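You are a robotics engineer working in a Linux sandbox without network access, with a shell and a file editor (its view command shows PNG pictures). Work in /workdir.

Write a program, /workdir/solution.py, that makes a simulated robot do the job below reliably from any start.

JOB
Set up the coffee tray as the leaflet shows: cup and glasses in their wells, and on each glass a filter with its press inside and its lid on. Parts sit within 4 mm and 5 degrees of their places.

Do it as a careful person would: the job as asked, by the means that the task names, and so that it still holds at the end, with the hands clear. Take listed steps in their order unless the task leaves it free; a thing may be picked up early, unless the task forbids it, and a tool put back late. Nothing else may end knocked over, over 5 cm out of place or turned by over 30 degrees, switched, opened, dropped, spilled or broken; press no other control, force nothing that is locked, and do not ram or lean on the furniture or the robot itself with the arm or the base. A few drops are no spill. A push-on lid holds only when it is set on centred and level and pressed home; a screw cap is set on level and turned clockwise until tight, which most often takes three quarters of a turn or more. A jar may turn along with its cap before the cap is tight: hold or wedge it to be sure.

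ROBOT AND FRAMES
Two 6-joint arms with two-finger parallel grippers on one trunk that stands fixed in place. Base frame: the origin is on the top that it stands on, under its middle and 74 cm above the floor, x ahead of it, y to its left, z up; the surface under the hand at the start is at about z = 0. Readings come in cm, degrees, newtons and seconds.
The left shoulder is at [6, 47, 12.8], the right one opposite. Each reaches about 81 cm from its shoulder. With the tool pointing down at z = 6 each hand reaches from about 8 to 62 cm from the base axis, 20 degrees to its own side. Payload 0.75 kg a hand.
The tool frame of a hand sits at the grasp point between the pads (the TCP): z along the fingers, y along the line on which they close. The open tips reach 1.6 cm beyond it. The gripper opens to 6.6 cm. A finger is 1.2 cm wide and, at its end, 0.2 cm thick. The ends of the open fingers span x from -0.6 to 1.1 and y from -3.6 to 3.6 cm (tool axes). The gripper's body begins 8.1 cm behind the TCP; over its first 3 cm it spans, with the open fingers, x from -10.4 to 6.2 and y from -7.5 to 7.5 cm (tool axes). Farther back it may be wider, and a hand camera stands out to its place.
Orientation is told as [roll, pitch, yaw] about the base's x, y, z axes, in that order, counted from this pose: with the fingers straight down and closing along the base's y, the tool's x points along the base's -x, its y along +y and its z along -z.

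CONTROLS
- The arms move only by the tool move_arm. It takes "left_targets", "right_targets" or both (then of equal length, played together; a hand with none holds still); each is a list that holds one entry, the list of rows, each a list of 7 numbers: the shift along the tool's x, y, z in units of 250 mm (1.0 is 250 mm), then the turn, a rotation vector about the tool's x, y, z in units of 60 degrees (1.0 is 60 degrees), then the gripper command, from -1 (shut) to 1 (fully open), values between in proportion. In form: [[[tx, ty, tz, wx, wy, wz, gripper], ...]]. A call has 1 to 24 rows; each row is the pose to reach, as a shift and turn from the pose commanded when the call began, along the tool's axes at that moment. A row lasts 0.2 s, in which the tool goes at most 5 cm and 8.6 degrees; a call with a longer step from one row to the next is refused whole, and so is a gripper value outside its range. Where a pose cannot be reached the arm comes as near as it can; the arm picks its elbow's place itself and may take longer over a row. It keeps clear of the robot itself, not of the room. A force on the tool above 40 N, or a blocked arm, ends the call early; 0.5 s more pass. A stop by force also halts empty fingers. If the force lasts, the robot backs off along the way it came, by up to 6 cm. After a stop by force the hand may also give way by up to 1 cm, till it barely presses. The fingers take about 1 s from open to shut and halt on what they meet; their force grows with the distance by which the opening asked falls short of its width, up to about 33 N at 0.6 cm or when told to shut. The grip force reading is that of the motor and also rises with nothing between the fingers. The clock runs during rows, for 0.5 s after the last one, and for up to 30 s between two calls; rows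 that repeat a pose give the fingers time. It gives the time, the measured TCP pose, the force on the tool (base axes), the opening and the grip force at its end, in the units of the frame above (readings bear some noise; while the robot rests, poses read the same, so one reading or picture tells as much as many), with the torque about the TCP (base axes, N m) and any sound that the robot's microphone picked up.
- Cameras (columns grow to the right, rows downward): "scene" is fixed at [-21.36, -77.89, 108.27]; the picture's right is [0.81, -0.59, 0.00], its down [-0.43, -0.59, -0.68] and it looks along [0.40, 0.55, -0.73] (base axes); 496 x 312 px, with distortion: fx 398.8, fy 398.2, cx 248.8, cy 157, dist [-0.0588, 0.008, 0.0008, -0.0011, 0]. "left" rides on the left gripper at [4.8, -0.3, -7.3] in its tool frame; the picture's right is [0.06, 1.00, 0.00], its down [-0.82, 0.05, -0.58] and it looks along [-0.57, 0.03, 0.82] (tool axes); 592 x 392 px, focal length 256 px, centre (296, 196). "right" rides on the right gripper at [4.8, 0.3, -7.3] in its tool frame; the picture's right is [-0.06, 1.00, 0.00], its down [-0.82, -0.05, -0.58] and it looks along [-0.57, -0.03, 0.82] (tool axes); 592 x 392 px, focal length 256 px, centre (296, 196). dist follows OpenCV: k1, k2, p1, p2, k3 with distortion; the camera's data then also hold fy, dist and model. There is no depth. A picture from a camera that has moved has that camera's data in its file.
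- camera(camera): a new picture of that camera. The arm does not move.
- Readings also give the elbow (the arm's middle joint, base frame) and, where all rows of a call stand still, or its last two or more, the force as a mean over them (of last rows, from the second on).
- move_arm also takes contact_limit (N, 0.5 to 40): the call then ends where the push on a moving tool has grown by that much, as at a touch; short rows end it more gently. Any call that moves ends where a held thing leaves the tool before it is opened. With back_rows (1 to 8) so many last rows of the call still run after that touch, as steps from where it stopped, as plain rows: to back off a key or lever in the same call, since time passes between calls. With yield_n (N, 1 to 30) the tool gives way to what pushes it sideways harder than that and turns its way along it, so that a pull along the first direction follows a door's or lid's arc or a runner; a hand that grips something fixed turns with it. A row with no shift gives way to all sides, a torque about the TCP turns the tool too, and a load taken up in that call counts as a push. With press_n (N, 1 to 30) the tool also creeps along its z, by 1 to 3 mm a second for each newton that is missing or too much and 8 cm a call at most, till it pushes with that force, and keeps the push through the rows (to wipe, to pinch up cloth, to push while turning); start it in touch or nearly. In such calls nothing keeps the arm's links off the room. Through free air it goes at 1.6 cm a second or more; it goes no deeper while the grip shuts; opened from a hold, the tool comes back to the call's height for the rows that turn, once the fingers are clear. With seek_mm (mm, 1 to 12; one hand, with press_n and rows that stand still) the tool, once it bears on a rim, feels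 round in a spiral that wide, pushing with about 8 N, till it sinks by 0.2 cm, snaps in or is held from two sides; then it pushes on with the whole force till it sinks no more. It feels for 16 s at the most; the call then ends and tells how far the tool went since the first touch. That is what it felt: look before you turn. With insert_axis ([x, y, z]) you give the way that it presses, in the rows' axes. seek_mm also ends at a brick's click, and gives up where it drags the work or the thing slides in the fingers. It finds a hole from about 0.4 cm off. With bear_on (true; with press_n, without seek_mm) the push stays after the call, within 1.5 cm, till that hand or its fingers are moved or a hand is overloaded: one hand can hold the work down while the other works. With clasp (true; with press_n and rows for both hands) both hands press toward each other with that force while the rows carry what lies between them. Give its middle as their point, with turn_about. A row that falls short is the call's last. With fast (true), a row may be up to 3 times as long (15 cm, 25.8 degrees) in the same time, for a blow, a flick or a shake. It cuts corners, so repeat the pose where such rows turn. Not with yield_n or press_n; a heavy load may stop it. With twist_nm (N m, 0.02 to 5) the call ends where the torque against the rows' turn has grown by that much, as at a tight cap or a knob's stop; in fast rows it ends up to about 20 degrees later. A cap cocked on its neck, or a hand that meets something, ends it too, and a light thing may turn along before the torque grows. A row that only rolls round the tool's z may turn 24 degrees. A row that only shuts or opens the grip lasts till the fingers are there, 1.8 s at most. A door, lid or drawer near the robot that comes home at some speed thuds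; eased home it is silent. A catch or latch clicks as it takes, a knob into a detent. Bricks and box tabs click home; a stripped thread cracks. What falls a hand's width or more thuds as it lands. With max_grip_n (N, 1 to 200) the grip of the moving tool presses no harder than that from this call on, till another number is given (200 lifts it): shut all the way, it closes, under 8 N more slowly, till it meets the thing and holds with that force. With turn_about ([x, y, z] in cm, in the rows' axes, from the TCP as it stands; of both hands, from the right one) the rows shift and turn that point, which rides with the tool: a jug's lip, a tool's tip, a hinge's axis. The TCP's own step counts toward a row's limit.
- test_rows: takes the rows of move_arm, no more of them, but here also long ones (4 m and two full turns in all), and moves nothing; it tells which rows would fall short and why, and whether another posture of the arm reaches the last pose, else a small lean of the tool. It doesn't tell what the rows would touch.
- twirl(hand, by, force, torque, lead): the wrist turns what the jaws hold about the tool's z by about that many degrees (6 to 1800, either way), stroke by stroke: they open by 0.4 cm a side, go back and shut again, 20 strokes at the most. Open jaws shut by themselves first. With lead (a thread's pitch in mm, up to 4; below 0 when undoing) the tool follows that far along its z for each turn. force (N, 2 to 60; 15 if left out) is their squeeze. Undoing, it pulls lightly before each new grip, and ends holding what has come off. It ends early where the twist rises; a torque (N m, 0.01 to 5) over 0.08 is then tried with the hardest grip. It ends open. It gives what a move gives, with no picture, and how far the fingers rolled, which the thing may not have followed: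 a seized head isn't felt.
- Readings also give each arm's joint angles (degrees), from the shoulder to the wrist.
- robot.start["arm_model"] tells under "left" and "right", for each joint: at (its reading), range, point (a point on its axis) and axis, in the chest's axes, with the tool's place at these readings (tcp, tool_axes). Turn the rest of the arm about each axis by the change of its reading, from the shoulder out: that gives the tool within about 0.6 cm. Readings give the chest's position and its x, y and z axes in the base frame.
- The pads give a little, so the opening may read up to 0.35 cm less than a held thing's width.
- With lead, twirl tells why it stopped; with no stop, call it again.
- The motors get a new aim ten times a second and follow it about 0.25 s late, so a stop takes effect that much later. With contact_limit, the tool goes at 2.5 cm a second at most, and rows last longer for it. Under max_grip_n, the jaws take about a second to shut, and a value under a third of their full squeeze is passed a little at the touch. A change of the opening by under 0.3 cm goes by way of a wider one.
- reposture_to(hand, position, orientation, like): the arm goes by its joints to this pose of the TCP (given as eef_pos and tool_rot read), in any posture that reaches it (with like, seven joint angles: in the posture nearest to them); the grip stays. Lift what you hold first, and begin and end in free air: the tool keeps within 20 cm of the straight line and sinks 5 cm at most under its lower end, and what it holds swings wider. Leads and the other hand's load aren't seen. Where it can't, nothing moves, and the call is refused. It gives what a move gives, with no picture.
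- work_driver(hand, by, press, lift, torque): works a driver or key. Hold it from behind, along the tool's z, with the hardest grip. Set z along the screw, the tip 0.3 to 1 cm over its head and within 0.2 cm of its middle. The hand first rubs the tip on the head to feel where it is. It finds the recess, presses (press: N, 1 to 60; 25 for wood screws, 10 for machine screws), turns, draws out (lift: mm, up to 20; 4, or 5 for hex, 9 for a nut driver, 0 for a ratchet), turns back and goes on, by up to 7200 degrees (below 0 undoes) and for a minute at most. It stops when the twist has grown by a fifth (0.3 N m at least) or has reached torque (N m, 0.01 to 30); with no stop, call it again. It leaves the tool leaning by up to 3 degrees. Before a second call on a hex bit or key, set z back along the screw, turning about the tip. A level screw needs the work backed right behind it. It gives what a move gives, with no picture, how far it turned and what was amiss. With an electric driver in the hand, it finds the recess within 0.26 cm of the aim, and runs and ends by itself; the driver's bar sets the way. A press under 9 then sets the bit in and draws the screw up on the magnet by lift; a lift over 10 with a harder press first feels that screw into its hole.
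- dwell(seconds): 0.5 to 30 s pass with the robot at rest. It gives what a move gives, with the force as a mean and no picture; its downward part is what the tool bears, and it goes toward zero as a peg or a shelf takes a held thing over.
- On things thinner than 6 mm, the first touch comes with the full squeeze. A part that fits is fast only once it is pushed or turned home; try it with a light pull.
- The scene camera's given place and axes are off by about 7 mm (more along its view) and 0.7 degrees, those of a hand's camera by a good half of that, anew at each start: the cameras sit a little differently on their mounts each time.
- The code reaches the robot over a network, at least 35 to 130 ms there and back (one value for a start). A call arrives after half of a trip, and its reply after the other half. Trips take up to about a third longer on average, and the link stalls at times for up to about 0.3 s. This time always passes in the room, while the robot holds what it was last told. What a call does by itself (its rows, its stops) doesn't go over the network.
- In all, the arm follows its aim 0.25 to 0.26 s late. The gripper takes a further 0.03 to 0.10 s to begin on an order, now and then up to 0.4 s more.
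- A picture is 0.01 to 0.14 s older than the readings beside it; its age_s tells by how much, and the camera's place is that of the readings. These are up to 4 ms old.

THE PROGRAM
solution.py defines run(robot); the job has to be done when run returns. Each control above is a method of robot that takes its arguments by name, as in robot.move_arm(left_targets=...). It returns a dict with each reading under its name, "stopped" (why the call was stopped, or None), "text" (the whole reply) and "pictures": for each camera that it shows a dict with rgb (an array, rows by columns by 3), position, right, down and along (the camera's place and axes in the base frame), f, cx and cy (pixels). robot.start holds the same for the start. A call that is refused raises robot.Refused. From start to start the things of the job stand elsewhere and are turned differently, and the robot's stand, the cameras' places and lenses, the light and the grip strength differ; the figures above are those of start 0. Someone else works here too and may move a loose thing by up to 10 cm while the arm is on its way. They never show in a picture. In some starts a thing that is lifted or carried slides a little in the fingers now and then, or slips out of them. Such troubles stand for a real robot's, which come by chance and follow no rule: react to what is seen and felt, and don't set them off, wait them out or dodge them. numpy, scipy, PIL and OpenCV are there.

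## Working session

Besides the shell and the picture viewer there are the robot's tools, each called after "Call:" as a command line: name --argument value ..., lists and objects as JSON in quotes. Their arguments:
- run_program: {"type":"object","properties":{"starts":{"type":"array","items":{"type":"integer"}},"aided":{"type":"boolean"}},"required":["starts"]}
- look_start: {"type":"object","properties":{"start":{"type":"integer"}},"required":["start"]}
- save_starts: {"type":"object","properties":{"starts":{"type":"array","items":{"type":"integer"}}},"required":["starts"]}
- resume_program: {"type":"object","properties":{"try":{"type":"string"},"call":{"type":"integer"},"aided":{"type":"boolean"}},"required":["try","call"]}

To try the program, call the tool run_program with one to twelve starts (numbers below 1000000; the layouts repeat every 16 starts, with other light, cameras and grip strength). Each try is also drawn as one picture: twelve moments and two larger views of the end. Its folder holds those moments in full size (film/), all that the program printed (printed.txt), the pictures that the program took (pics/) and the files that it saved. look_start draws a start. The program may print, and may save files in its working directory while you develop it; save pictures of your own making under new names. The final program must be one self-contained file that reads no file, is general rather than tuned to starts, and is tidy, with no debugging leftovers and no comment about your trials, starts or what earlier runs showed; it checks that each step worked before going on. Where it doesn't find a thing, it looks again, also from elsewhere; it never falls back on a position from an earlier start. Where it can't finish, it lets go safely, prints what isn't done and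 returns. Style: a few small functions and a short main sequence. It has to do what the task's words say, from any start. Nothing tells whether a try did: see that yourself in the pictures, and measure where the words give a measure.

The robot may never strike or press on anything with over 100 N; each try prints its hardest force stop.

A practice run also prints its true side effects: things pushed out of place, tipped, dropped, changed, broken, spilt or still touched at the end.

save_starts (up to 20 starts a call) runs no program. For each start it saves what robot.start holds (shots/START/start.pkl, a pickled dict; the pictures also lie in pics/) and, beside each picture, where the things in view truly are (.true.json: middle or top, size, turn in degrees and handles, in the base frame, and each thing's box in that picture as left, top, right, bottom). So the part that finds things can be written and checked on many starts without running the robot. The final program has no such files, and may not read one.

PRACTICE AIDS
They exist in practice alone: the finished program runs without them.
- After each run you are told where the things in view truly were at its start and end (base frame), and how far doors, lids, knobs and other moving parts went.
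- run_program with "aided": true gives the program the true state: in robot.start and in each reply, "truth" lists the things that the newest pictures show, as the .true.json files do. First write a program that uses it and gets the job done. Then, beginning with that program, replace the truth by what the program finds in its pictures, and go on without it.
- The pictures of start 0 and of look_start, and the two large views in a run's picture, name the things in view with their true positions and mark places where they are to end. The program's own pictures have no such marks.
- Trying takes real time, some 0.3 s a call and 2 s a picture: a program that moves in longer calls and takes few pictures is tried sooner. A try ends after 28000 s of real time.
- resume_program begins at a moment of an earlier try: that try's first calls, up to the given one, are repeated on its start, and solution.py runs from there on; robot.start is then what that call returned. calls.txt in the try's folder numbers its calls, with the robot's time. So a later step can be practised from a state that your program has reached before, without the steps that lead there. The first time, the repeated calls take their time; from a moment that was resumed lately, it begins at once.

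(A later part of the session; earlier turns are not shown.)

```bash
cd /workdir; cat src/c_parts.py
```

```text
# ---------------------------------------------------------------- the parts

METAL, DARK, GLAZE = (0, -0.6, 0), (0.35, 0, 0), (0, 0, -0.6)      # contrasts of edges
MILK, GLASS, GAP = (-0.6, 1.0, -2.2), (-0.2, -1.0, 0), (-0.35, 0, 0)
STEEL = ((-0.45, 0.2, 0.06), (1.0, 0.8, 0.3))                      # a range of colour, less the table's


class Solid:
    """A body of revolution, by its profile of (height, radius) from the foot up. One pair alone makes a disc."""

    def __init__(self, contrast, *profile):
        self.contrast, self.profile = contrast, np.array(profile, float)
        heights, radii = np.vstack([[profile[0][0], 0], profile, [profile[-1][0], 0]]).T
        slopes = np.arctan2(-np.diff(radii), np.diff(heights))
        rings = [ring(radius, height, contrast, count=int(16 + 12 * radius)) for height, radius in profile]
        self.edges = np.vstack(rings)
        self.slopes = np.repeat([slopes[:-1], slopes[1:]], list(map(len, rings)), axis=1)     # below and above each edge
        levels = np.arange(heights[0] + 0.25, heights[-1] - 0.2, 0.5)
        self.walls = levels, np.interp(levels, *self.profile.T), slopes[np.searchsorted(self.profile[:, 0], levels)]

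    def outline(self, eye):
        """Where the surface turns away from the eye: stretches of its edges, and lines up its walls."""
        away = eye - self.edges[:, :3]
        outward = np.sum(away * np.cross(self.edges[:, 3:6], UP), axis=1)
        below, above = np.cos(self.slopes) * outward + np.sin(self.slopes) * away[:, 2] > 0
        pieces = [self.edges[above & ~below], self.edges[below & ~above] * np.repeat([1, -1, 1], 3)]
        heights, radii, slopes = self.walls
        cosines = (radii - np.tan(slopes) * (eye[2] - heights)) / (np.hypot(*eye[:2]) + 1e-9)
        for side in (1, -1):
            angles = np.arctan2(eye[1], eye[0]) + side * np.arccos(np.clip(cosines, -1, 1))
            out = np.c_[np.cos(angles), np.sin(angles)]
            along = side * np.c_[-np.sin(slopes)[:, None] * out, np.cos(slopes)]
            pieces.append(np.c_[radii[:, None] * out, heights, along, np.tile(self.contrast, (len(out), 1))][np.abs(cosines) < 0.97])
        return np.vstack(pieces)


class Shape:
    """A round part: its whole `body`, the `marks` that stand out when it is upright, and its `colours` as (radius,
    height, range). It is gripped at the height `hold`, where it is `width` wide."""

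    def __init__(self, body, marks, colours, hold, width, shiny=False):
        self.body, self.colours, self.hold, self.width, self.profile = body, colours, hold, width, body.profile
        self.upright = marks if shiny else [body] + marks         # shiny walls mirror the table and show no edge
        self.fallen = [body] + [mark for mark in marks if mark.contrast == DARK]
        self.height, self.radius = self.profile.max(axis=0)
        self.hoops = np.array([ring(radius, height, METAL, count=16)[:, :3] for height, radius in self.profile])
        self.hull = np.vstack(self.hoops)

    def hide(self, view, pose):
        for pair in zip(self.hoops, self.hoops[1:]):
            view.hide(apply(pose, np.vstack(pair)), 3)

    def in_front(self, eye, outline):
        """The points of this outline that the part itself does not hide from the eye; all in its own frame."""
        rays = (eye - outline[:, :3]) / np.linalg.norm(eye - outline[:, :3], axis=1, keepdims=True)
        x, y, z = (outline[:, :3] + np.arange(0.3, 8, 0.25)[:, None, None] * rays).T
        hidden = np.any(np.hypot(x, y) < np.interp(z, *self.profile.T, left=0, right=0) - 0.08, axis=1)
        return outline if self.body.contrast == GLASS else outline[~hidden]

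    def outline(self, camera, pose):
        eye, solids = apply(np.linalg.inv(pose), camera[:3, 3]), self.upright if tilt(pose) < 20 else self.fallen
        return self.in_front(eye, np.vstack([solid.outline(eye) for solid in solids]))

    def fit(self, views, pose, spread, reaches):
        """The pose near this one that suits the views best; `spread` bounds its shift and its tilt about the grip."""
        def moved(x):
            return pose @ frame(self.hold * UP) @ nudge(np.r_[x, 0, 0, 0][:6]) @ frame(-self.hold * UP)
        x, cameras = np.zeros(len(spread)), [view.camera() for view in views]
        for reach in reaches:
            sights = [(view, camera, self.outline(camera, moved(x))) for view, camera in zip(views, cameras)]
            x = fit(lambda x: [(view, camera, placed(outline, moved(x))) for view, camera, outline in sights],
                    x, spread, [reach], 0 * x)[0]
        return moved(x)

    def clearness(self, view, pose, width=1.3, moves=np.zeros(2)):
        """From 0 to 1, how plainly the view shows the part's edges at this pose; 0 if most are out of sight.
        With a list of `moves` in the picture, it tells that for each."""
        camera = view.camera()
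        outline = placed(self.outline(camera, pose), pose)
        pixels, normals = trace(view, camera, outline)
        (inner, inner_seen), (outer, outer_seen) = (
            view.sample(pixels + moves.reshape(-1, 1, 2) + side * normals, view.before_fingers(outline[:, :3], camera).T)
            for side in (-width, width))
        seen = inner_seen & outer_seen
        rise = seen * np.clip(np.sum((outer - inner) * outline[:, 6:], axis=2) / 0.15, -1, 1)
        groups = np.all(outline[:, None, 6:] == np.unique(outline[:, 6:], axis=0), axis=2).astype(float)
        scores = np.maximum(rise @ groups / (seen @ groups + 1), 0).prod(axis=1) ** (1 / groups.shape[1])
        return (scores * (seen.mean(axis=1) > 0.45)).reshape(moves.shape[:-1])[()]

    def plainness(self, views, pose):
        """The clearness in the best three of these views, each of which may be a little off."""
        return np.mean(sorted(self.clearness(view, self.fit([view], pose, [0.15] * 3, (4, 2))) for view in views)[-3:])

    def coloured(self, view, pose):
        eye = apply(np.linalg.inv(pose), view.camera()[:3, 3])
        for radius, height, (low, high) in self.colours:
            points = self.in_front(eye, ring(radius, height, METAL, count=24))[:, :3]
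            values, seen = view.sample(view.project(apply(pose, points))[None]) if len(points) else (None, np.False_)
            colour = np.median(values[seen], axis=0) - view.table_colour() if seen.any() else np.full(3, np.inf)
            if not np.all((colour > low) & (colour < high)):
                return False
        return True

    def candidates(self, view, height):
        """Places at this height where the view shows rings like the part's."""
        step, camera = 0.2, view.camera()
        xs, ys = (value + np.arange(-28, 28, step) for value in camera[:2, 3] + camera[:2, 2] * (camera[2, 3] - height))
        offsets, score = np.meshgrid(*2 * [np.arange(-23, 24) * step]), 0
        widest = np.array([solid.profile[solid.profile[:, 1].argmax()] for solid in self.upright])
        for solid, (level, radius) in zip(self.upright, widest):
            values, seen = view.from_above(xs, ys, height + level)
            layer = cv2.GaussianBlur(values @ np.float32(solid.contrast), (0, 0), 0.7)
            slopes = [cv2.Sobel(layer, -1, *order) / 4 for order in ((1, 0), (0, 1))]
            weight = cv2.erode(seen.astype(np.uint8), np.ones((5, 5))) / np.hypot(np.hypot(*slopes), 0.08)
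            band = np.exp(-((np.hypot(*offsets) - radius) / step) ** 2)
            for slope, offset in zip(slopes, offsets):
                score += cv2.filter2D(slope * weight, -1, band * offset / band.sum()) / widest[:, 1].sum()
        peaks = np.argwhere((score >= cv2.dilate(score, np.ones((21, 21)))) & (score > 0.2))
        return [np.array([xs[i], ys[j], height]) for j, i in sorted(peaks, key=lambda peak: -score[tuple(peak)])[:4]]

    def spot(self, view, height=0.0):
        """The parts of this shape that stand at this height in the view, as (clearness, position)."""
        poses = [self.fit([view], frame(place), [1, 1, 0.25], (5, 3, 2)) for place in self.candidates(view, height)]
        found = [(self.clearness(view, pose), pose[:3, 3]) for pose in poses if self.coloured(view, pose)]
        return [(clearness, position) for clearness, position in found if clearness > 0.3]


class Sunk(Shape):
    """The press as it looks inside the filter, where it shows only through the mouth."""

    def in_front(self, eye, outline):
        rays = (eye - outline[:, :3]) / (eye[2] - outline[:, 2:3])
        return outline[np.hypot(*(outline[:, :3] + rays * (3.2 - outline[:, 2:3]))[:, :2].T) < 2.25]


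SHAPES = {
    "cup": Shape(Solid(GLAZE, (0, 1.72), (0.85, 1.72), (1.1, 1.98), (1.5, 2.22), (2.1, 2.36), (3.0, 2.41), (4.3, 2.49)),
                 [Solid(DARK, (4.36, 2.21))],
                 [(1.2, 4.4, ((-2.0, 0.3, 0.3), (0.1, 1.0, 0.8)))], hold=2.8, width=4.85),
    "glass": Shape(Solid(GLASS, (0.1, 2.475), (7.75, 3.01)),
                   [Solid(MILK, (1.0, 2.2), (2.39, 2.29))],
                   [(1.2, 2.45, ((-0.1, 0.12, 0.06), (0.7, 0.48, 0.2)))], hold=5.3, width=5.65),
    "filter": Shape(Solid(METAL, (0, 2.4), (0.8, 2.4), (0.85, 4.15), (1.05, 4.15), (1.1, 2.57), (5.8, 2.57)),
                    [Solid(DARK, (5.77, 2.37)), Solid(METAL, (1.0, 4.18))],
                    [(1.2, 5.8, ((-3.0, -0.2, -0.2), (-0.6, 0.8, 0.3))), (3.5, 1.05, STEEL)], hold=3.3, width=5.15, shiny=True),
    "press": Shape(Solid(METAL, (0, 2.24), (0.3, 2.24), (0.35, 0.33), (2.3, 0.33), (2.35, 0.58), (3.65, 0.58)),
                   [Solid(METAL, (0.23, 2.265)), Solid(METAL, (3.57, 0.57))],
                   [(1.4, 0.4, STEEL)], hold=2.85, width=1.15, shiny=True),
    "lid": Shape(Solid(METAL, (0, 2.95), (0.82, 2.95), (0.87, 2.35), (1.8, 1.9), (1.85, 0.6), (3.3, 0.7)),
                 [Solid(METAL, (0.83, 2.97)), Solid(DARK, (2.08, 0.63), (3.12, 0.72))],
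                 [(0.25, 3.3, ((-3.0, 0.0, -0.1), (-0.1, 0.8, 0.3))), (1.4, 1.85, STEEL)], hold=2.5, width=1.45, shiny=True),
}
SEATED = dict(SHAPES, press=Sunk(SHAPES["press"].body, [Solid(GAP, (0.3, 2.22))], SHAPES["press"].colours, 0.3, 0, shiny=True))
RIMS = {"press": (0.15, 4.5), "lid": (0.4, 5.9)}                        # the grip of those that lie on their knobs
COUNTS = {"cup": 1, "glass": 2, "filter": 2, "press": 2, "lid": 2}      # in the leaflet's order


class Part:
    """A part and where it is. It is gripped at the height `hold`, where it is `width` wide, and `bite` deeper than usual."""

    def __init__(self, kind, position, rotation=np.eye(3)):
        self.kind, self.shape, self.seat = kind, SHAPES[kind], None
        self.position, self.rotation = np.array(position, float), rotation
        self.hold, self.width, self.bite = self.shape.hold, self.shape.width, 0.0
        if tilt(rotation) > 60:
            (self.hold, self.width), self.bite = RIMS.get(kind, (self.hold, self.width)), 0.4

    @property
    def pose(self):
        return frame(self.position, self.rotation)

    @property
    def headroom(self):
        """How far the fingers have to rise from their grip to be well over the part."""
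        return ((self.shape.hull - self.hold * UP) @ self.rotation[2]).max() + self.bite + 1.2

    def posts(self):
        """Upright cylinders (x, y, radius, top) that enclose the part."""
        heights, radii = self.shape.profile[1:].T
        middles = apply(self.pose, np.outer(heights, UP))
        return np.c_[middles[:, :2], radii, middles[:, 2] + radii * np.hypot(*self.rotation[2, :2])]


def hide(views, parts):
    for view in views:
        for part in parts:
            part.shape.hide(view, part.pose)


def find_parts(views, known=()):
    """The parts on the table that the views agree on best, besides the known ones."""
    sightings = []
    for view in views:
        for kind, shape in SHAPES.items():
            for clearness, position in shape.spot(view):
                distance = np.linalg.norm(view.camera()[:3, 3] - position)
                if distance < 52 and -5 < position[0] < 70 and abs(position[1]) < 62:
                    sightings.append((kind, position, clearness ** 3 * min(1, 35 / distance) ** 3))
    guesses = []
    for kind, position, _ in sightings:
        near = [(other, weight) for same, other, weight in sightings if same == kind and np.hypot(*(other - position)[:2]) < 2]
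        places, weights = map(np.array, zip(*near))
        guesses.append((weights.sum(), Part(kind, weights @ places / weights.sum() * [1, 1, 0])))
    parts = list(known)
    for support, part in sorted(guesses, key=lambda guess: -guess[0]):
        apart = all(np.hypot(*(part.position - other.position)[:2]) > part.shape.radius + other.shape.radius for other in parts)
        if support > 0.12 and apart and sum(other.kind == part.kind for other in parts) < COUNTS[part.kind]:
            parts.append(part); part.support = support
    return parts
```

```bash
cd /workdir; cat src/d_tray.py src/e_room.py src/f_survey.py
```

```text
# ---------------------------------------------------------------- the tray, and calibrating the arms on it

TRAY_HALF, TRAY_TOP = np.array([14.5, 7.0]), 1.6
WELLS = {"cup": [((0.0, -2.8), 1.82)], "glass": [((8.5, 1.0), 2.55), ((-8.5, 1.0), 2.55)]}
WELL = (0.5, 0, 0)
LEAFLET_HALF, LEAFLET_LEAN = 21.0, 27.0
ERROR_SPREAD = np.r_[1.5, 1.0, 1.0, 2.5, 1.5, 2.5, 0.3, 0.3, 0.7, 0.4, 0.4, 0.4]


def tray_outline():
    wells = [ring(radius, TRAY_TOP, WELL, centre) for kind in WELLS.values() for centre, radius in kind]
    sides = []
    for quarter in range(4):
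        length, out = TRAY_HALF[quarter % 2] - 1.5, TRAY_HALF[1 - quarter % 2]
        for height in (TRAY_TOP, 0.0):
            side = line((-length, -out, height), (length, -out, height), (0.2, 0, 0.5), int(2.5 * length))
            sides.append(placed(side, frame(np.zeros(3), turn("z", 90 * quarter))))
    return np.vstack(wells + sides), np.repeat([False, True], [sum(map(len, wells)), sum(map(len, sides))])


TRAY_OUTLINE, TRAY_SIDES = tray_outline()


def tray_pose(tray):
    return frame([tray[0], tray[1], 0], turn("z", tray[2]))


def tray_edges(view, tray):
    """The tray's edges that show, in its own frame: a side that is turned to the camera stands out by its foot,
    one turned away by its upper edge."""
    eye = apply(np.linalg.inv(tray_pose(tray)), view.camera()[:3, 3])
    towards = np.sum((eye - TRAY_OUTLINE[:, :3]) * np.cross(TRAY_OUTLINE[:, 3:6], UP), axis=1)
    return TRAY_OUTLINE[~TRAY_SIDES | np.where(TRAY_OUTLINE[:, 2] > 0, towards < 0, towards > 2)]


def fit_tray(views, tray, spread, near=None):
    """The tray's place and how much higher than expected it seems, by all its edges or by those round `near`."""
    sights = [(view, view.camera(), tray_edges(view, tray)) for view in views]
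    if near is not None:
        sights = [(view, camera, edges[np.linalg.norm(apply(tray_pose(tray), edges[:, :3]) - near, axis=1) < 11])
                  for view, camera, edges in sights]
    return fit(lambda x: [(view, camera, placed(edges, lifted(tray_pose(x), x[3]))) for view, camera, edges in sights],
               np.r_[tray, 0], spread, WIDE)


def shade_map(views, xs, ys, height, shade):
    """The mean over the views of a `shade` of colour, from 0 to 1, on the plane at this height; nan where unseen."""
    votes, looks = 0, 0
    for view in views:
        values, seen = view.from_above(xs, ys, height)
        weight = seen / np.sum((np.dstack(np.meshgrid(xs, ys)) - view.camera()[:2, 3]) ** 2 + 200, axis=2) ** 2
        votes += weight * np.clip(shade(values - view.table_colour()), 0, 1)
        looks += weight
    return (votes / np.where(looks > 0, looks, np.nan)).astype(np.float32)


def spot_box(views, height, shade, kernel, yaws):
    """The place (x, y, yaw) on the table where `kernel` best matches the views' `shade`; None if none does."""
    xs, ys = np.arange(0, 80, 0.5), np.arange(-50, 50, 0.5)
    mean = np.nan_to_num(shade_map(views, xs, ys, height, shade) - 0.35)
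    offsets = np.dstack(np.meshgrid(*2 * [np.arange(-28, 28.1, 0.5)]))
    ahead, best = np.outer(np.abs(ys) < 32, xs < 70).astype(np.uint8), (0.25, None)
    for yaw in yaws:
        weights = kernel(offsets @ turn("z", yaw)[:2, :2])
        scores = cv2.filter2D(mean, -1, weights / weights[weights > 0].sum(), borderType=cv2.BORDER_REPLICATE)
        _, score, _, (i, j) = cv2.minMaxLoc(scores, ahead)
        if score > best[0]:
            best = (score, np.array([xs[i], ys[j], yaw]))
    return best[1]


def spot_tray(views):
    """The tray's rough middle and turn, by its red wood."""
    def kernel(points):
        beyond = (np.abs(points) - TRAY_HALF).max(axis=2)
        return (beyond < 0) - 0.7 * ((beyond > 0) & (beyond < 2.5))
    return spot_box(views, TRAY_TOP, lambda colour: -colour[..., GREEN] / 0.12 * (colour[..., LIGHT] < -0.15),
                    kernel, range(0, 180, 3))


def spot_leaflet(views):
    """The middle of the leaflet's front foot and the way it leans, by its white paper."""
    def kernel(points):
        depth, aside = points[..., 0], np.abs(points[..., 1]) - LEAFLET_HALF
        return np.sign(depth) * (np.abs(depth) < 3) * (aside < 0) - 2.5 * (np.abs(depth - 1) < 2) * (aside > 0) * (aside < 3)
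    return spot_box(views, 0, lambda colour: colour[..., GREY] / 0.25 * (colour[..., LIGHT] > -0.3), kernel, range(-40, 41, 2))


def finger_sights(views, errors):
    """The straight edges of the fingers, in the tool's frame."""
    def outline(view):
        return np.vstack([line(c[a] + 0.15 * (c[b] - c[a]), c[b] + 0.15 * (c[a] - c[b]), (side, 0, 0), count)
                          for side, c in zip((-1, 1), view.fingers()) for a, b, count in ((0, 1, 12), (1, 2, 6), (3, 4, 12))])
    return [(view, view.arm.mount @ nudge(errors[6:]), outline(view)) for view in views]


def find_fingers(arm, views):
    """How the camera really sits on the hand, by where it sees the fingers."""
    arm.errors = fit(lambda errors: finger_sights(views, errors), arm.errors, ERROR_SPREAD, (22, 14, 8, 4, 2, 2))[0]
    for view in views:
        view.hide_fingers()


def calibrate(arm, of_tray, of_fingers, tray, reaches):
    """Set the arm's errors so that they agree best with these views. Returns the tray and the share of edges that fit."""
    def sights(x):
        return [(view, view.camera(x[3:]), placed(edges, tray_pose(x))) for view, edges in shown] + finger_sights(of_fingers, x[3:])
    shown = [(view, tray_edges(view, tray)) for view in of_tray]
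    x, good, seen = fit(sights, np.r_[tray, arm.errors], np.r_[5, 5, 10, ERROR_SPREAD], reaches, np.r_[tray, np.zeros(12)])
    arm.errors = x[3:]
    return x[:3], good / max(seen, 1)


# ---------------------------------------------------------------- room to move

GRIP_POINT = np.array([0.3, 0.0, 1.2])        # where a part's axis passes between the fingertips
NESTING = {"cup": (0.8, 0.8), "glass": (0.8, 0.8), "filter": (7.1, 0.7), "press": (2.6, 3.2), "lid": (5.12, 0.7)}
RAIL = [[x, y, z] for x in (-3.5, 0, 3.5) for y in (-7.5, -4, 0, 4, 7.5) for z in (-8.1, -12)]
BRACKETS = [[x, y, z] for x, z in ((-10.4, -8.1), (-7, -8.1), (-10.4, -13), (7.5, -6.5), (7.5, -10)) for y in (-2.5, 2.5)]
WRIST = [[x, y, z] for x, y in ((-4, 0), (4, 0), (0, -4), (0, 4)) for z in (-16, -21)]
MARGIN = 2.2


def hand_points(gap):
    finger = np.array([[-0.1, 0, 1.6], [0.9, 0, 1.6], [-1, 1.2, -1], [1.4, 1.2, -1], [-2, 2.5, -4], [3, 3.5, -4]]) + [0, gap / 2, 0]
    return np.vstack([finger, finger * [1, -1, 1], RAIL, BRACKETS, WRIST])


class Seat:
    """Where a part is to go: into a `well` of the tray, onto the part in the seat `under`, or to a `spot` on the table."""

    def __init__(self, kind, well=None, under=None, spot=None):
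        self.kind, self.well, self.under, self.spot, self.part = kind, well, under, spot, None
        self.rise, self.depth = NESTING[kind] if spot is None else (0.0, 0.0)


class Table:
    """What is known of the things on the table."""

    def __init__(self, arms):
        self.arms, self.parts, self.tray, self.leaflet, self.failures = arms, [], None, None, []
        glasses = [Seat("glass", well=centre) for centre, _ in WELLS["glass"]]
        filters = [Seat("filter", under=glass) for glass in glasses]
        self.seats = [Seat("cup", well=WELLS["cup"][0][0])] + glasses + filters
        self.seats += [Seat(kind, under=under) for kind in ("press", "lid") for under in filters]

    def place_of(self, seat):
        if seat.spot is not None:
            return seat.spot
        base = seat.under.part.position if seat.under else apply(tray_pose(self.tray), [*seat.well, 0])
        return base + seat.rise * UP

    def put_tray(self, tray):
        """Take the tray to be here, with all that is seated on it."""
        self.tray = tray
        for seat in self.seats:
            if seat.part:
                seat.part.position = self.place_of(seat)

    def open_seats(self):
        """The empty seats of the kind whose turn it is."""
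        empty = [seat for seat in self.seats if not seat.part]
        return [seat for seat in empty if seat.kind == empty[0].kind]

    def loose(self, kind):
        return [part for part in self.parts if part.kind == kind and not part.seat]

    def doubt(self, seat):
        """No longer count on the part in this seat, nor on those that it bears."""
        for other in self.seats:
            if other.part and other.under is seat:
                self.doubt(other)
        seat.part.seat, seat.part = None, None

    def gaps(self, points, ignore=()):
        """The distance from each point to the things on the table and to the robot's stands."""
        posts = [[0, 0, 4.6, 6], [-1, 0, 3, 60]] + [[*arm.shoulder[:2], 10.5, 8] for arm in self.arms]
        posts = np.vstack(posts + [part.posts() for part in self.parts if part not in ignore])
        aside = np.hypot(points[:, :1] - posts[:, 0], points[:, 1:2] - posts[:, 1]) - posts[:, 2]
        tray = np.abs(apply(np.linalg.inv(tray_pose(self.tray)), points)) - [*TRAY_HALF, TRAY_TOP]
        depth, along, height = apply(np.linalg.inv(tray_pose(self.leaflet)), points).T
        face = height * np.sin(np.radians(LEAFLET_LEAN)) - depth * np.cos(np.radians(LEAFLET_LEAN))
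        return np.min([np.maximum(aside, points[:, 2:] - posts[:, 3]).min(axis=1), tray.max(axis=1),
                       np.maximum(np.abs(along) - LEAFLET_HALF, face)], axis=0)

    def free_spots(self, part):
        """Places on the bare table with room for the part, the near and roomy ones first."""
        spots = np.array([[x, y, 0.0] for x in range(12, 52, 4) for y in range(-40, 41, 4)])
        gaps = self.gaps(spots, [part])
        order = np.argsort(np.linalg.norm(spots - part.position, axis=1) - 3 * np.minimum(gaps, 10))
        return spots[order][gaps[order] > part.shape.radius + 2.5]

    def room(self, arm, poses, points, ignore=()):
        """The clearance of these points of the hand over these poses; far below zero where one is out of reach."""
        if not all(map(arm.can_reach, poses)):
            return -100
        points = np.vstack([apply(pose, points) for pose in poses])
        return min(self.gaps(points, ignore).min(), points[:, 2].min() + 0.4)

    def route(self, arm, start, goal, points, ignore=()):
        """The stops of the lowest way from start to goal that keeps clear of things, and its clearance."""
        wanted = min(MARGIN, self.room(arm, [start, goal], points, ignore) - 0.3)
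        best = (-np.inf, [goal])
        for height, limit in [(0, 99)] + [(height, limit) for limit in (99, 46, 36) for height in range(9, 31, 3)]:
            stops = [start] + [raised(arm, end, height, limit) for end in (start, goal)] + [goal]
            stops = [b for a, b in zip(stops, stops[1:]) if not np.allclose(a, b)] or [goal]
            poses = [pose for a, b in zip([start] + stops, stops) for pose in arm.arc(a, b)]
            best = max(best, (self.room(arm, poses, points, ignore), stops), key=lambda way: way[0])
            if best[0] >= wanted:
                break
        return best[1], best[0]


def raised(arm, pose, height, limit):
    """The pose lifted to this height, and drawn in as far as `limit` and the arm's reach ask."""
    bearing, radius, level, twist, lean = arm.polar(pose)
    if height <= level and radius <= limit:
        return pose
    for radius in np.arange(min(radius, limit), 20, -1.5):
        if arm.can_reach(arm.station(bearing, radius + 0.5, max(height, level), twist, lean)):
            break
    return arm.station(bearing, radius, max(height, level), twist, lean)


def grasp_pose(arm, part, position, twist, lean):
    hand = tool_pose(position + part.hold * part.rotation[:, 2], arm.bearing(position) + twist, lean)
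    return hand @ frame(part.bite * UP - GRIP_POINT)


def crowding(table, arm, part, position, twist, lean, depth=0.0):
    """The cost of working on the part at this position with the hand turned like this; infinite if there is no room."""
    ignore = [other for other in table.parts if other is part or np.hypot(*(other.position - position)[:2]) < 1.5]
    pose, above = grasp_pose(arm, part, position, twist, lean), max(depth + 1.2, part.headroom)
    poses = [pose, lifted(pose, above + 3), frame(arm.aside(pose)) @ lifted(pose, above)]
    room = table.room(arm, poses, hand_points(min(part.width + 2, OPEN_GAP)), ignore)
    return 4 * max(2 - room, 0) ** 2 if room > 0.4 else np.inf


def best_twist(table, arm, part, position, lean, depth):
    """The least cost of holding the part at this position, and how the hand is turned for it."""
    best = (np.inf, 0)
    for twist in (0, 15, -15, 30, -30, 50, -50, 70, -70):
        if abs(twist) / 15 < best[0]:
            best = min(best, (abs(twist) / 15 + crowding(table, arm, part, position, twist, lean, depth), twist))
    return best


Plan = namedtuple("Plan", "cost arm lean first_twist last_twist")


def plan_move(table, part, seat):
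    """The best way to take the part to the seat in one go. Ways that have failed for this kind count as worse."""
    plans, position = [Plan(np.inf, None, 0, 0, 0)], table.place_of(seat)
    for arm in table.arms:
        for lean in (0, 8, 16, 24, 32):
            take, first = best_twist(table, arm, part, part.position, lean, 0)
            if take < np.inf:
                put, last = best_twist(table, arm, part, position, lean, seat.depth)
                reach = np.hypot(*(position - arm.shoulder)[:2]) + np.hypot(*(position - part.position)[:2])
                failures = table.failures.count((part.kind, arm, lean))
                plans.append(Plan(take + put + (lean / 16) ** 2 + reach / 40 + failures ** 2 / 5, arm, lean, first, last))
    return min(plans, key=lambda plan: plan.cost)


def next_stop(table, part, seat):
    """The seat itself, or a spot on the table where the part can be taken up again in a better way."""
    best = (plan_move(table, part, seat).cost, seat)
    if best[0] > 12:
        for spot in table.free_spots(part)[::3]:
            stop = Seat(part.kind, spot=spot)
            cost = plan_move(table, part, stop).cost + plan_move(table, Part(part.kind, spot), seat).cost + 3
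            best = min(best, (cost, stop), key=lambda way: way[0])
    return best[1]


# ---------------------------------------------------------------- looking the table over

SWEEP = [(0, 21), (30, 21), (60, 21), (90, 21), (80, 40), (60, 40), (40, 40), (20, 40), (0, 40)]     # bearing, radius
TRAY_STATIONS = [(6, 19, 0, 0), (4, 13, 65, 0), (10, 12, 0, 18), (4, 13, -65, 0), (9, 17, 0, -14)]   # back, height, twist, lean


def home(arm):
    return arm.station(0, 24, 29)


def sweep(arm, shift=0):
    """Pictures of the arm's side of the table, from high up."""
    views = []
    for bearing, radius in SWEEP:
        arm.travel(arm.station(arm.sign * (bearing - shift), radius + shift / 5, 28, 0, -12 if radius < 30 else 0))
        views.append(arm.look())
    return views


def study_tray(arm, tray):
    """Close pictures of the tray with the wrist in different postures."""
    bearing, radius, *_ = arm.polar(tray_pose(tray))
    views = []
    arm.travel(arm.station(bearing, 40, 24))
    for back, height, twist, lean in TRAY_STATIONS:
        poses = [arm.station(bearing, r, height, twist, lean) for r in np.arange(radius - back, 20, -1)]
        arm.travel(next(filter(arm.can_reach, poses)))
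        views.append(arm.look())
    arm.travel(arm.station(bearing, 38, 24), home(arm))
    return views


def set_up_arm(arm):
    """Calibrate the arm on its own fingers and on the tray. Returns its pictures and where it sees the tray."""
    for shift in (0, 10, -10):
        views = sweep(arm, shift)
        find_fingers(arm, views)
        rough, errors, guesses = spot_tray(views), arm.errors, []
        if rough is not None:
            close = study_tray(arm, rough)
            for flip in (0, 180):
                arm.errors = errors
                tray, _ = calibrate(arm, close[:1], views[::3], rough + [0, 0, flip], (24, 20, 16, 12, 8, 5, 3))
                tray, share = calibrate(arm, close, views[::3], tray, (16, 10, 6, 4, 2, 2))
                guesses.append((share, tray, arm.errors))
            share, tray, arm.errors = max(guesses, key=lambda guess: guess[0])
            if share > 0.65:
                for view in views + close:
                    view.hide_fingers()
                return views + close, tray
            arm.errors = errors
    raise Setback("the tray was not found")


def align_arms(arms, trays):
    """Turn the arms' zero bearings so that both see the tray in the same place, and return that place."""
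    def seen(turns):
        return np.array([[*(arm.shoulder + turn("z", by) @ (tray * [1, 1, 0] - arm.shoulder))[:2], tray[2] + by]
                         for arm, tray, by in zip(arms, trays, turns)])
    turns = least_squares(lambda turns: np.r_[wrap(np.subtract(*seen(turns))) * [1, 1, 0.5], 0.1 * turns], [0, 0]).x
    for arm, by in zip(arms, turns):
        arm.errors[0] += arm.sign * by
    first, second = seen(turns)
    return first + wrap(second - first) / 2


def first_look(table):
    for arm in table.arms:
        arm.travel(home(arm))
    views, trays = zip(*map(set_up_arm, table.arms))
    table.tray, views = align_arms(table.arms, trays), sum(views, [])
    table.leaflet, table.parts = spot_leaflet(views), find_parts(views)


def look_again(table, shift):
    """Find the tray and the loose parts that stand on the table anew. Returns the views, with the seated parts hidden."""
    views = []
    for arm in table.arms:
        views += sweep(arm, shift)
        arm.travel(home(arm))
    rough = spot_tray(views)
    guesses = [table.tray] if rough is None else [table.tray, np.r_[rough[:2], table.tray[2] + wrap(2 * (rough[2] - table.tray[2])) / 2]]
    table.put_tray(max((fit_tray(views, guess, [2, 2, 5, 0.1]) for guess in guesses), key=lambda result: result[1])[0][:3])
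    seated = [seat.part for seat in table.seats if seat.part]
    hide(views, seated)
    table.parts = find_parts(views, seated)
    note('again', table.tray, [(p.kind, np.round(p.position[:2], 1).tolist(), round(float(p.support), 1)) for p in table.parts if not p.seat])
    return views
```

```bash
cd /workdir; cat src/g_handle.py src/i_main.py src/rec.py
```

```text
# ---------------------------------------------------------------- measuring from close by

def pin_part(part, view):
    """Measure the place of a part that is about where it is expected; tells whether it is there."""
    pose = part.shape.fit([view], part.pose, 1 - 0.75 * np.abs(part.rotation[2]), WIDE)
    note('  pin', part.kind, pose[:3, 3] - part.position, part.shape.clearness(view, pose))
    if part.shape.clearness(view, pose) < 0.25:
        return False
    part.position = pose[:3, 3]
    return True


def pin_seat(table, seat, view):
    """Measure where the part in this seat has to stand."""
    if seat.under and not pin_part(seat.under.part, view):
        table.doubt(seat.under)
        raise Setback(f"the {seat.under.kind} is not where it was put")
    if not seat.well:
        return table.place_of(seat)
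    hide([view], [part for part in table.parts if part.seat])
    found, good, seen = fit_tray([view], table.tray, [1, 1, 2, 0.2], table.place_of(seat))
    note('  tray', found - np.r_[table.tray, 0], good, seen)
    if good < max(20, 0.5 * seen):
        raise Setback("the tray is not where it was")
    table.tray = found[:3]
    return table.place_of(seat) + found[3] * UP


def sits(kind, position, views, tolerance):
    """Whether the views show a part of this kind that sits level at this position."""
    shape = SEATED[kind]
    pose = shape.fit(views, frame(position), [0.5, 0.5, 0.25, 3, 3], WIDE[2:])
    off = pose[:3, 3] - position
    note('  sits', kind, off, tilt(pose), shape.plainness(views, pose))
    shows = shape.plainness(views, pose) > (0.22 if kind == "press" else 0.38)
    return shows and np.hypot(*off[:2]) < tolerance and abs(off[2]) < 0.5 and tilt(pose) < 4.5


def brim(seat, camera, position):
    """The edges round a seat that is at this position."""
    base = frame(position - seat.rise * UP)
    if seat.under:
        return placed(seat.under.part.shape.outline(camera, base), base)
    return placed(ring(WELLS[seat.kind][0][1], TRAY_TOP, WELL) if seat.well else np.empty((0, 9)), base)


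def refine_seat(seat, position, view):
    """The seat's position, put right by what shows of its brim round the part in the fingers."""
    camera = view.camera()
    edges = brim(seat, camera, position)
    shift, good, seen = fit(lambda shift: [(view, camera, placed(edges, frame(shift)))], np.zeros(3), [0.2, 0.2, 0.1], (6, 3, 2, 2))
    note('  refine', shift, good, seen)
    return position + shift * (good >= 8)


def pin_load(arm):
    """Measure how the part lies in the fingers, in which it may have slid. Returns the view, with the part hidden."""
    view, shape = arm.look(), arm.load.shape
    believed = arm.pose @ arm.held
    best = (0.35, believed)
    for slide in np.arange(-0.7, arm.load.headroom - 0.9, 0.7):
        pose = shape.fit([view], lifted(believed, -slide), [0.5, 0.1, 0.5, 1, 5], WIDE)
        best = max(best, (shape.clearness(view, pose) - 0.1 * (abs(slide) > 0.1), pose), key=lambda guess: guess[0])
    note('  held', six_of(np.linalg.inv(believed) @ best[1]), shape.clearness(view, best[1]), arm.gap)
    arm.held = np.linalg.inv(arm.pose) @ best[1]
    shape.hide(view, best[1])
    return view


# ---------------------------------------------------------------- picking and placing

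def outer_points(arm):
    """Points on the hand and on what it holds, in the tool's frame."""
    return np.vstack([hand_points(arm.gap)] + ([apply(arm.held, arm.load.shape.hull)] if arm.load else []))


def go(table, arm, goal):
    stops, room = table.route(arm, arm.pose, goal, outer_points(arm), [arm.load])
    if room < 1.5: note('  room', room)
    arm.travel(*stops)


def line_up(arm, goal, measure, point, tolerance):
    """Swoop until this point of the hand stands within the tolerance of its goal; `measure` looks and gives the goal
    anew. A small miss is partly chance, so only a part of it is made good. Returns the miss that is left."""
    for attempt in range(8):
        arm.swoop(goal)
        goal = measure()
        miss = apply(arm.pose, point) - apply(goal, point)
        note('  over', attempt, miss)
        if np.hypot(*miss[:2]) < tolerance + 0.008 * attempt and abs(miss[2]) < 0.35:
            break
        if np.hypot(*miss[:2]) < 0.2:
            goal = goal @ nudge(0.4 * six_of(np.linalg.inv(goal) @ arm.pose))
    return miss


def upright_lean(held):
    """The lean of the hand at which a part that is held like this stands upright."""
    return np.degrees(np.arctan2(-held[0, 2], -held[2, 2]))


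def close_on(arm, part):
    """Shut the fingers, which centres the part between them and squares it."""
    held = np.linalg.inv(arm.pose) @ part.pose
    square = tool_pose(np.zeros(3), 0, upright_lean(held))[:3, :3].T
    arm.held = frame(apply(held, part.hold * UP) * [1, 0, 1], square) @ frame(-part.hold * UP)
    arm.grip(0)
    if abs(arm.gap - part.width) > 0.5:
        raise Setback(f"the fingers did not close on the {part.kind}")
    arm.load = part


def pick(table, arm, part, twist, lean):
    missing = Setback(f"the {part.kind} is not where it was")

    def grasp(height):
        return lifted(grasp_pose(arm, part, part.position, twist, lean), height)

    def measure():
        if not pin_part(part, arm.look()):
            raise missing
        return grasp(part.headroom)
    go(table, arm, grasp(part.headroom + 3))
    arm.robot.tag = 'hover ' + part.kind
    if tilt(part.pose) == 0:
        seen = [position for _, position in part.shape.spot(arm.look(), part.position[2])]
        seen = [position for position in seen if np.linalg.norm(position - part.position) < 1.8]
        if not seen:
            raise missing
        part.position = seen[0]
    arm.gap_asked = min(part.width + 2, OPEN_GAP)
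    arm.robot.tag = 'ready ' + part.kind
    line_up(arm, grasp(part.headroom), measure, GRIP_POINT, 0.13)
    arm.robot.tag = 'around ' + part.kind
    for _ in range(3):
        arm.rise((grasp(0) - arm.pose)[2, 3], pace=0.5)
        measure()
        miss = apply(arm.pose, GRIP_POINT) - apply(grasp(0), GRIP_POINT)
        note('  miss', miss)
        if miss[2] < 0.2:
            break
    if np.linalg.norm(miss) > 0.45 + part.bite:
        raise Setback(f"the fingers did not get round the {part.kind}")
    close_on(arm, part)
    arm.rise(4.5)


def peek_pose(table, arm, goal, seat, view):
    """A pose beside the goal from which the camera sees the seat past the part that this view shows in the fingers."""
    position = table.place_of(seat)

    def worth(pose):
        camera = pose @ np.linalg.inv(view.tool()) @ view.camera()
        points = np.vstack([position, brim(seat, camera, position)[:, :3]])
        in_sight = view.sample(view.project(points, camera)[None])[1].mean()
        detour = np.linalg.norm((pose - goal)[:3, 3]) + 0.2 * np.linalg.norm((pose - arm.pose)[:3, 3])
        return min(MARGIN, table.room(arm, [pose], outer_points(arm), [arm.load])) + 3 * in_sight - 0.04 * detour
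    return max((frame(side * goal[:3, 1] - back * heading(arm.bearing(position))) @ lifted(goal, seat.depth + height)
                for height in (3, 6, 9, 12) for back in (0.8, 4, 8) for side in (8, -8, 11, -11)), key=worth)


def lower(table, arm, seat, twist):
    """Bring the part in the fingers down into the seat; tells whether it has got there."""
    part, hover = arm.load, seat.depth + 0.5

    def goal(height):
        return frame(part.position + height * UP, turn("z", arm.bearing(part.position) + twist)) @ np.linalg.inv(arm.held)

    def measure():
        part.position = refine_seat(seat, expected, pin_load(arm))
        return goal(hover)
    arm.robot.tag = 'lifted ' + part.kind
    part.position, view = table.place_of(seat), pin_load(arm)
    go(table, arm, peek_pose(table, arm, goal(0), seat, view))
    arm.robot.tag = 'peek ' + part.kind
    part.position = expected = pin_seat(table, seat, pin_load(arm))
    go(table, arm, goal(hover + 2.5))
    arm.swoop(goal(hover + 1))
    pin_load(arm)
    arm.robot.tag = 'over ' + part.kind
    miss = line_up(arm, goal(hover), measure, arm.held[:3, 3], 0.04 if seat.spot is None else 0.4)
    arm.rise(-hover - miss[2] - 0.1, pace=0.3)
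    arm.robot.tag = 'down ' + part.kind
    pin_load(arm)
    miss = (arm.pose @ arm.held)[:3, 3] - part.position
    note('  down', miss, tilt(arm.pose @ arm.held))
    if np.hypot(*miss[:2]) < 0.3 and abs(miss[2]) < 0.3:
        return True
    arm.rise(seat.depth + 3)
    return False


def let_go(arm):
    part, arm.load = arm.load, None
    arm.grip(min(arm.gap + 1.5, OPEN_GAP))
    arm.rise(part.shape.height - part.hold + 4.5)
    arm.grip(OPEN_GAP)


def place(table, arm, seat, twist):
    part = arm.load
    if not any(lower(table, arm, seat, twist) for _ in range(3)):
        raise Setback(f"the {part.kind} did not go into its place")
    let_go(arm)
    arm.robot.tag = 'after ' + part.kind
    view = arm.look()
    if not sits(part.kind, part.position, [view], 0.4):
        raise Setback(f"the {part.kind} does not sit as it should")
    if seat.spot is None:
        part.seat, seat.part = seat, part


# ---------------------------------------------------------------- the job

def choose(table):
    """The part to move next and its seat, paired so that all of its kind get there most easily."""
    seats = table.open_seats()
    parts = table.loose(seats[0].kind)
    if len(parts) < len(seats):
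        raise Setback(f"a {seats[0].kind} was not found")
    order = min(parts, parts[::-1], key=lambda order: sum(min(plan_move(table, *pair).cost, 30) for pair in zip(order, seats)))
    return order[0], seats[0]


def move_next(table):
    part, seat = choose(table)
    stop = next_stop(table, part, seat)
    plan = plan_move(table, part, stop)
    if plan.arm is None:
        raise Setback(f"the {part.kind} is out of reach")
    note(part.kind, plan.arm.side, plan.lean, plan.first_twist, plan.last_twist, plan.cost, stop.spot)
    for arm in table.arms:
        if arm is not plan.arm and np.linalg.norm((arm.pose - home(arm))[:3, 3]) > 4:
            go(table, arm, home(arm))
    try:
        pick(table, plan.arm, part, plan.first_twist, plan.lean)
        plan.arm.robot.carrying(part)
        place(table, plan.arm, stop, plan.last_twist)
    except Setback:
        table.failures.append((part.kind, plan.arm, plan.lean))
        raise


def check_tray(table):
    """See that the cup and the lids, and so all under them, are still in their places."""
    for seat in table.seats:
        if seat.kind in ("cup", "lid"):
            views = look_over(table, table.place_of(seat))
            if views and not sits(seat.kind, table.place_of(seat), views, 0.7):
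                table.doubt(seat)
                raise Setback(f"the {seat.kind} is no longer in its place")


def body(robot):
    table = robot.table = Table([Arm(robot, side) for side in ("left", "right")])
    robot.tag = 'survey'
    first_look(table)
    robot.state = [arm.errors for arm in table.arms]
    for attempt in range(robot.limit):
        try:
            if attempt:
                recover(table, (0, 10, -10)[attempt % 3])
            while table.open_seats():
                move_next(table)
            withdraw(table)
            check_tray(table)
            note('DONE')
            return
        except Setback as setback:
            note('SETBACK', setback)
    withdraw(table)


import pickle, traceback
class Recorder:
    def __init__(self, robot):
        self._r = robot; self.start = robot.start; self.Refused = robot.Refused; self.log = [('start', {}, robot.start)]; self.tag = ''; self.state = None
        self.truth = robot.start.get('truth'); self.drop = None; self.table = None; self.dropped = []
    def __getattr__(self, name):
        f = getattr(self._r, name)
        def call(**kw):
            if name == 'move_arm' and self.drop is not None:
                for row in list(kw.values())[0][0]:
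                    self.drop[0] -= 1
                    if -4 < self.drop[0] <= 0: row[6] = min(1, 2 * (self.drop[1] + 0.7) / 6.6 - 1)
                if self.drop[0] <= -3: self.drop = None
            o = f(**kw); t = self.table
            known = t and name == 'camera' and t.tray is not None and (t.tray.copy(), t.leaflet, [(p.kind, p.position.copy(), p.seat and t.seats.index(p.seat)) for p in t.parts])
            self.log.append((name, dict(kw, tag=self.tag, state=self.state, known=known), o)); self.truth = o.get('truth', self.truth); return o
        return call
    limit = 16; chance = 1.0
    def carrying(self, part):
        rng = np.random.default_rng([len(self.log), int(1000 * abs(self.start['left_eef_pos'][0]))])
        self.drop = None
        if self.dropped.count(part.kind) < 1 and rng.random() < self.chance:
            self.dropped.append(part.kind); self.drop = [int(rng.uniform(3, 20)), part.width]; note('drop', self.drop)
    def dump(self):
        pickle.dump(self.log, open('log.pkl', 'wb'))
NOTES = []
def note(*a): NOTES.append('%d ' % len(REC.log) + ' '.join(str(np.round(x, 2) if isinstance(x, (float, np.ndarray)) else x) for x in a))
def run(robot):
    global REC
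    np.set_printoptions(suppress=True, linewidth=200)
    REC = robot = Recorder(robot)
    try: body(robot)
    except Exception: note(traceback.format_exc()); print(traceback.format_exc()[-300:])
    finally: robot.dump(); open('notes.txt', 'w').write('\n'.join(NOTES))
```

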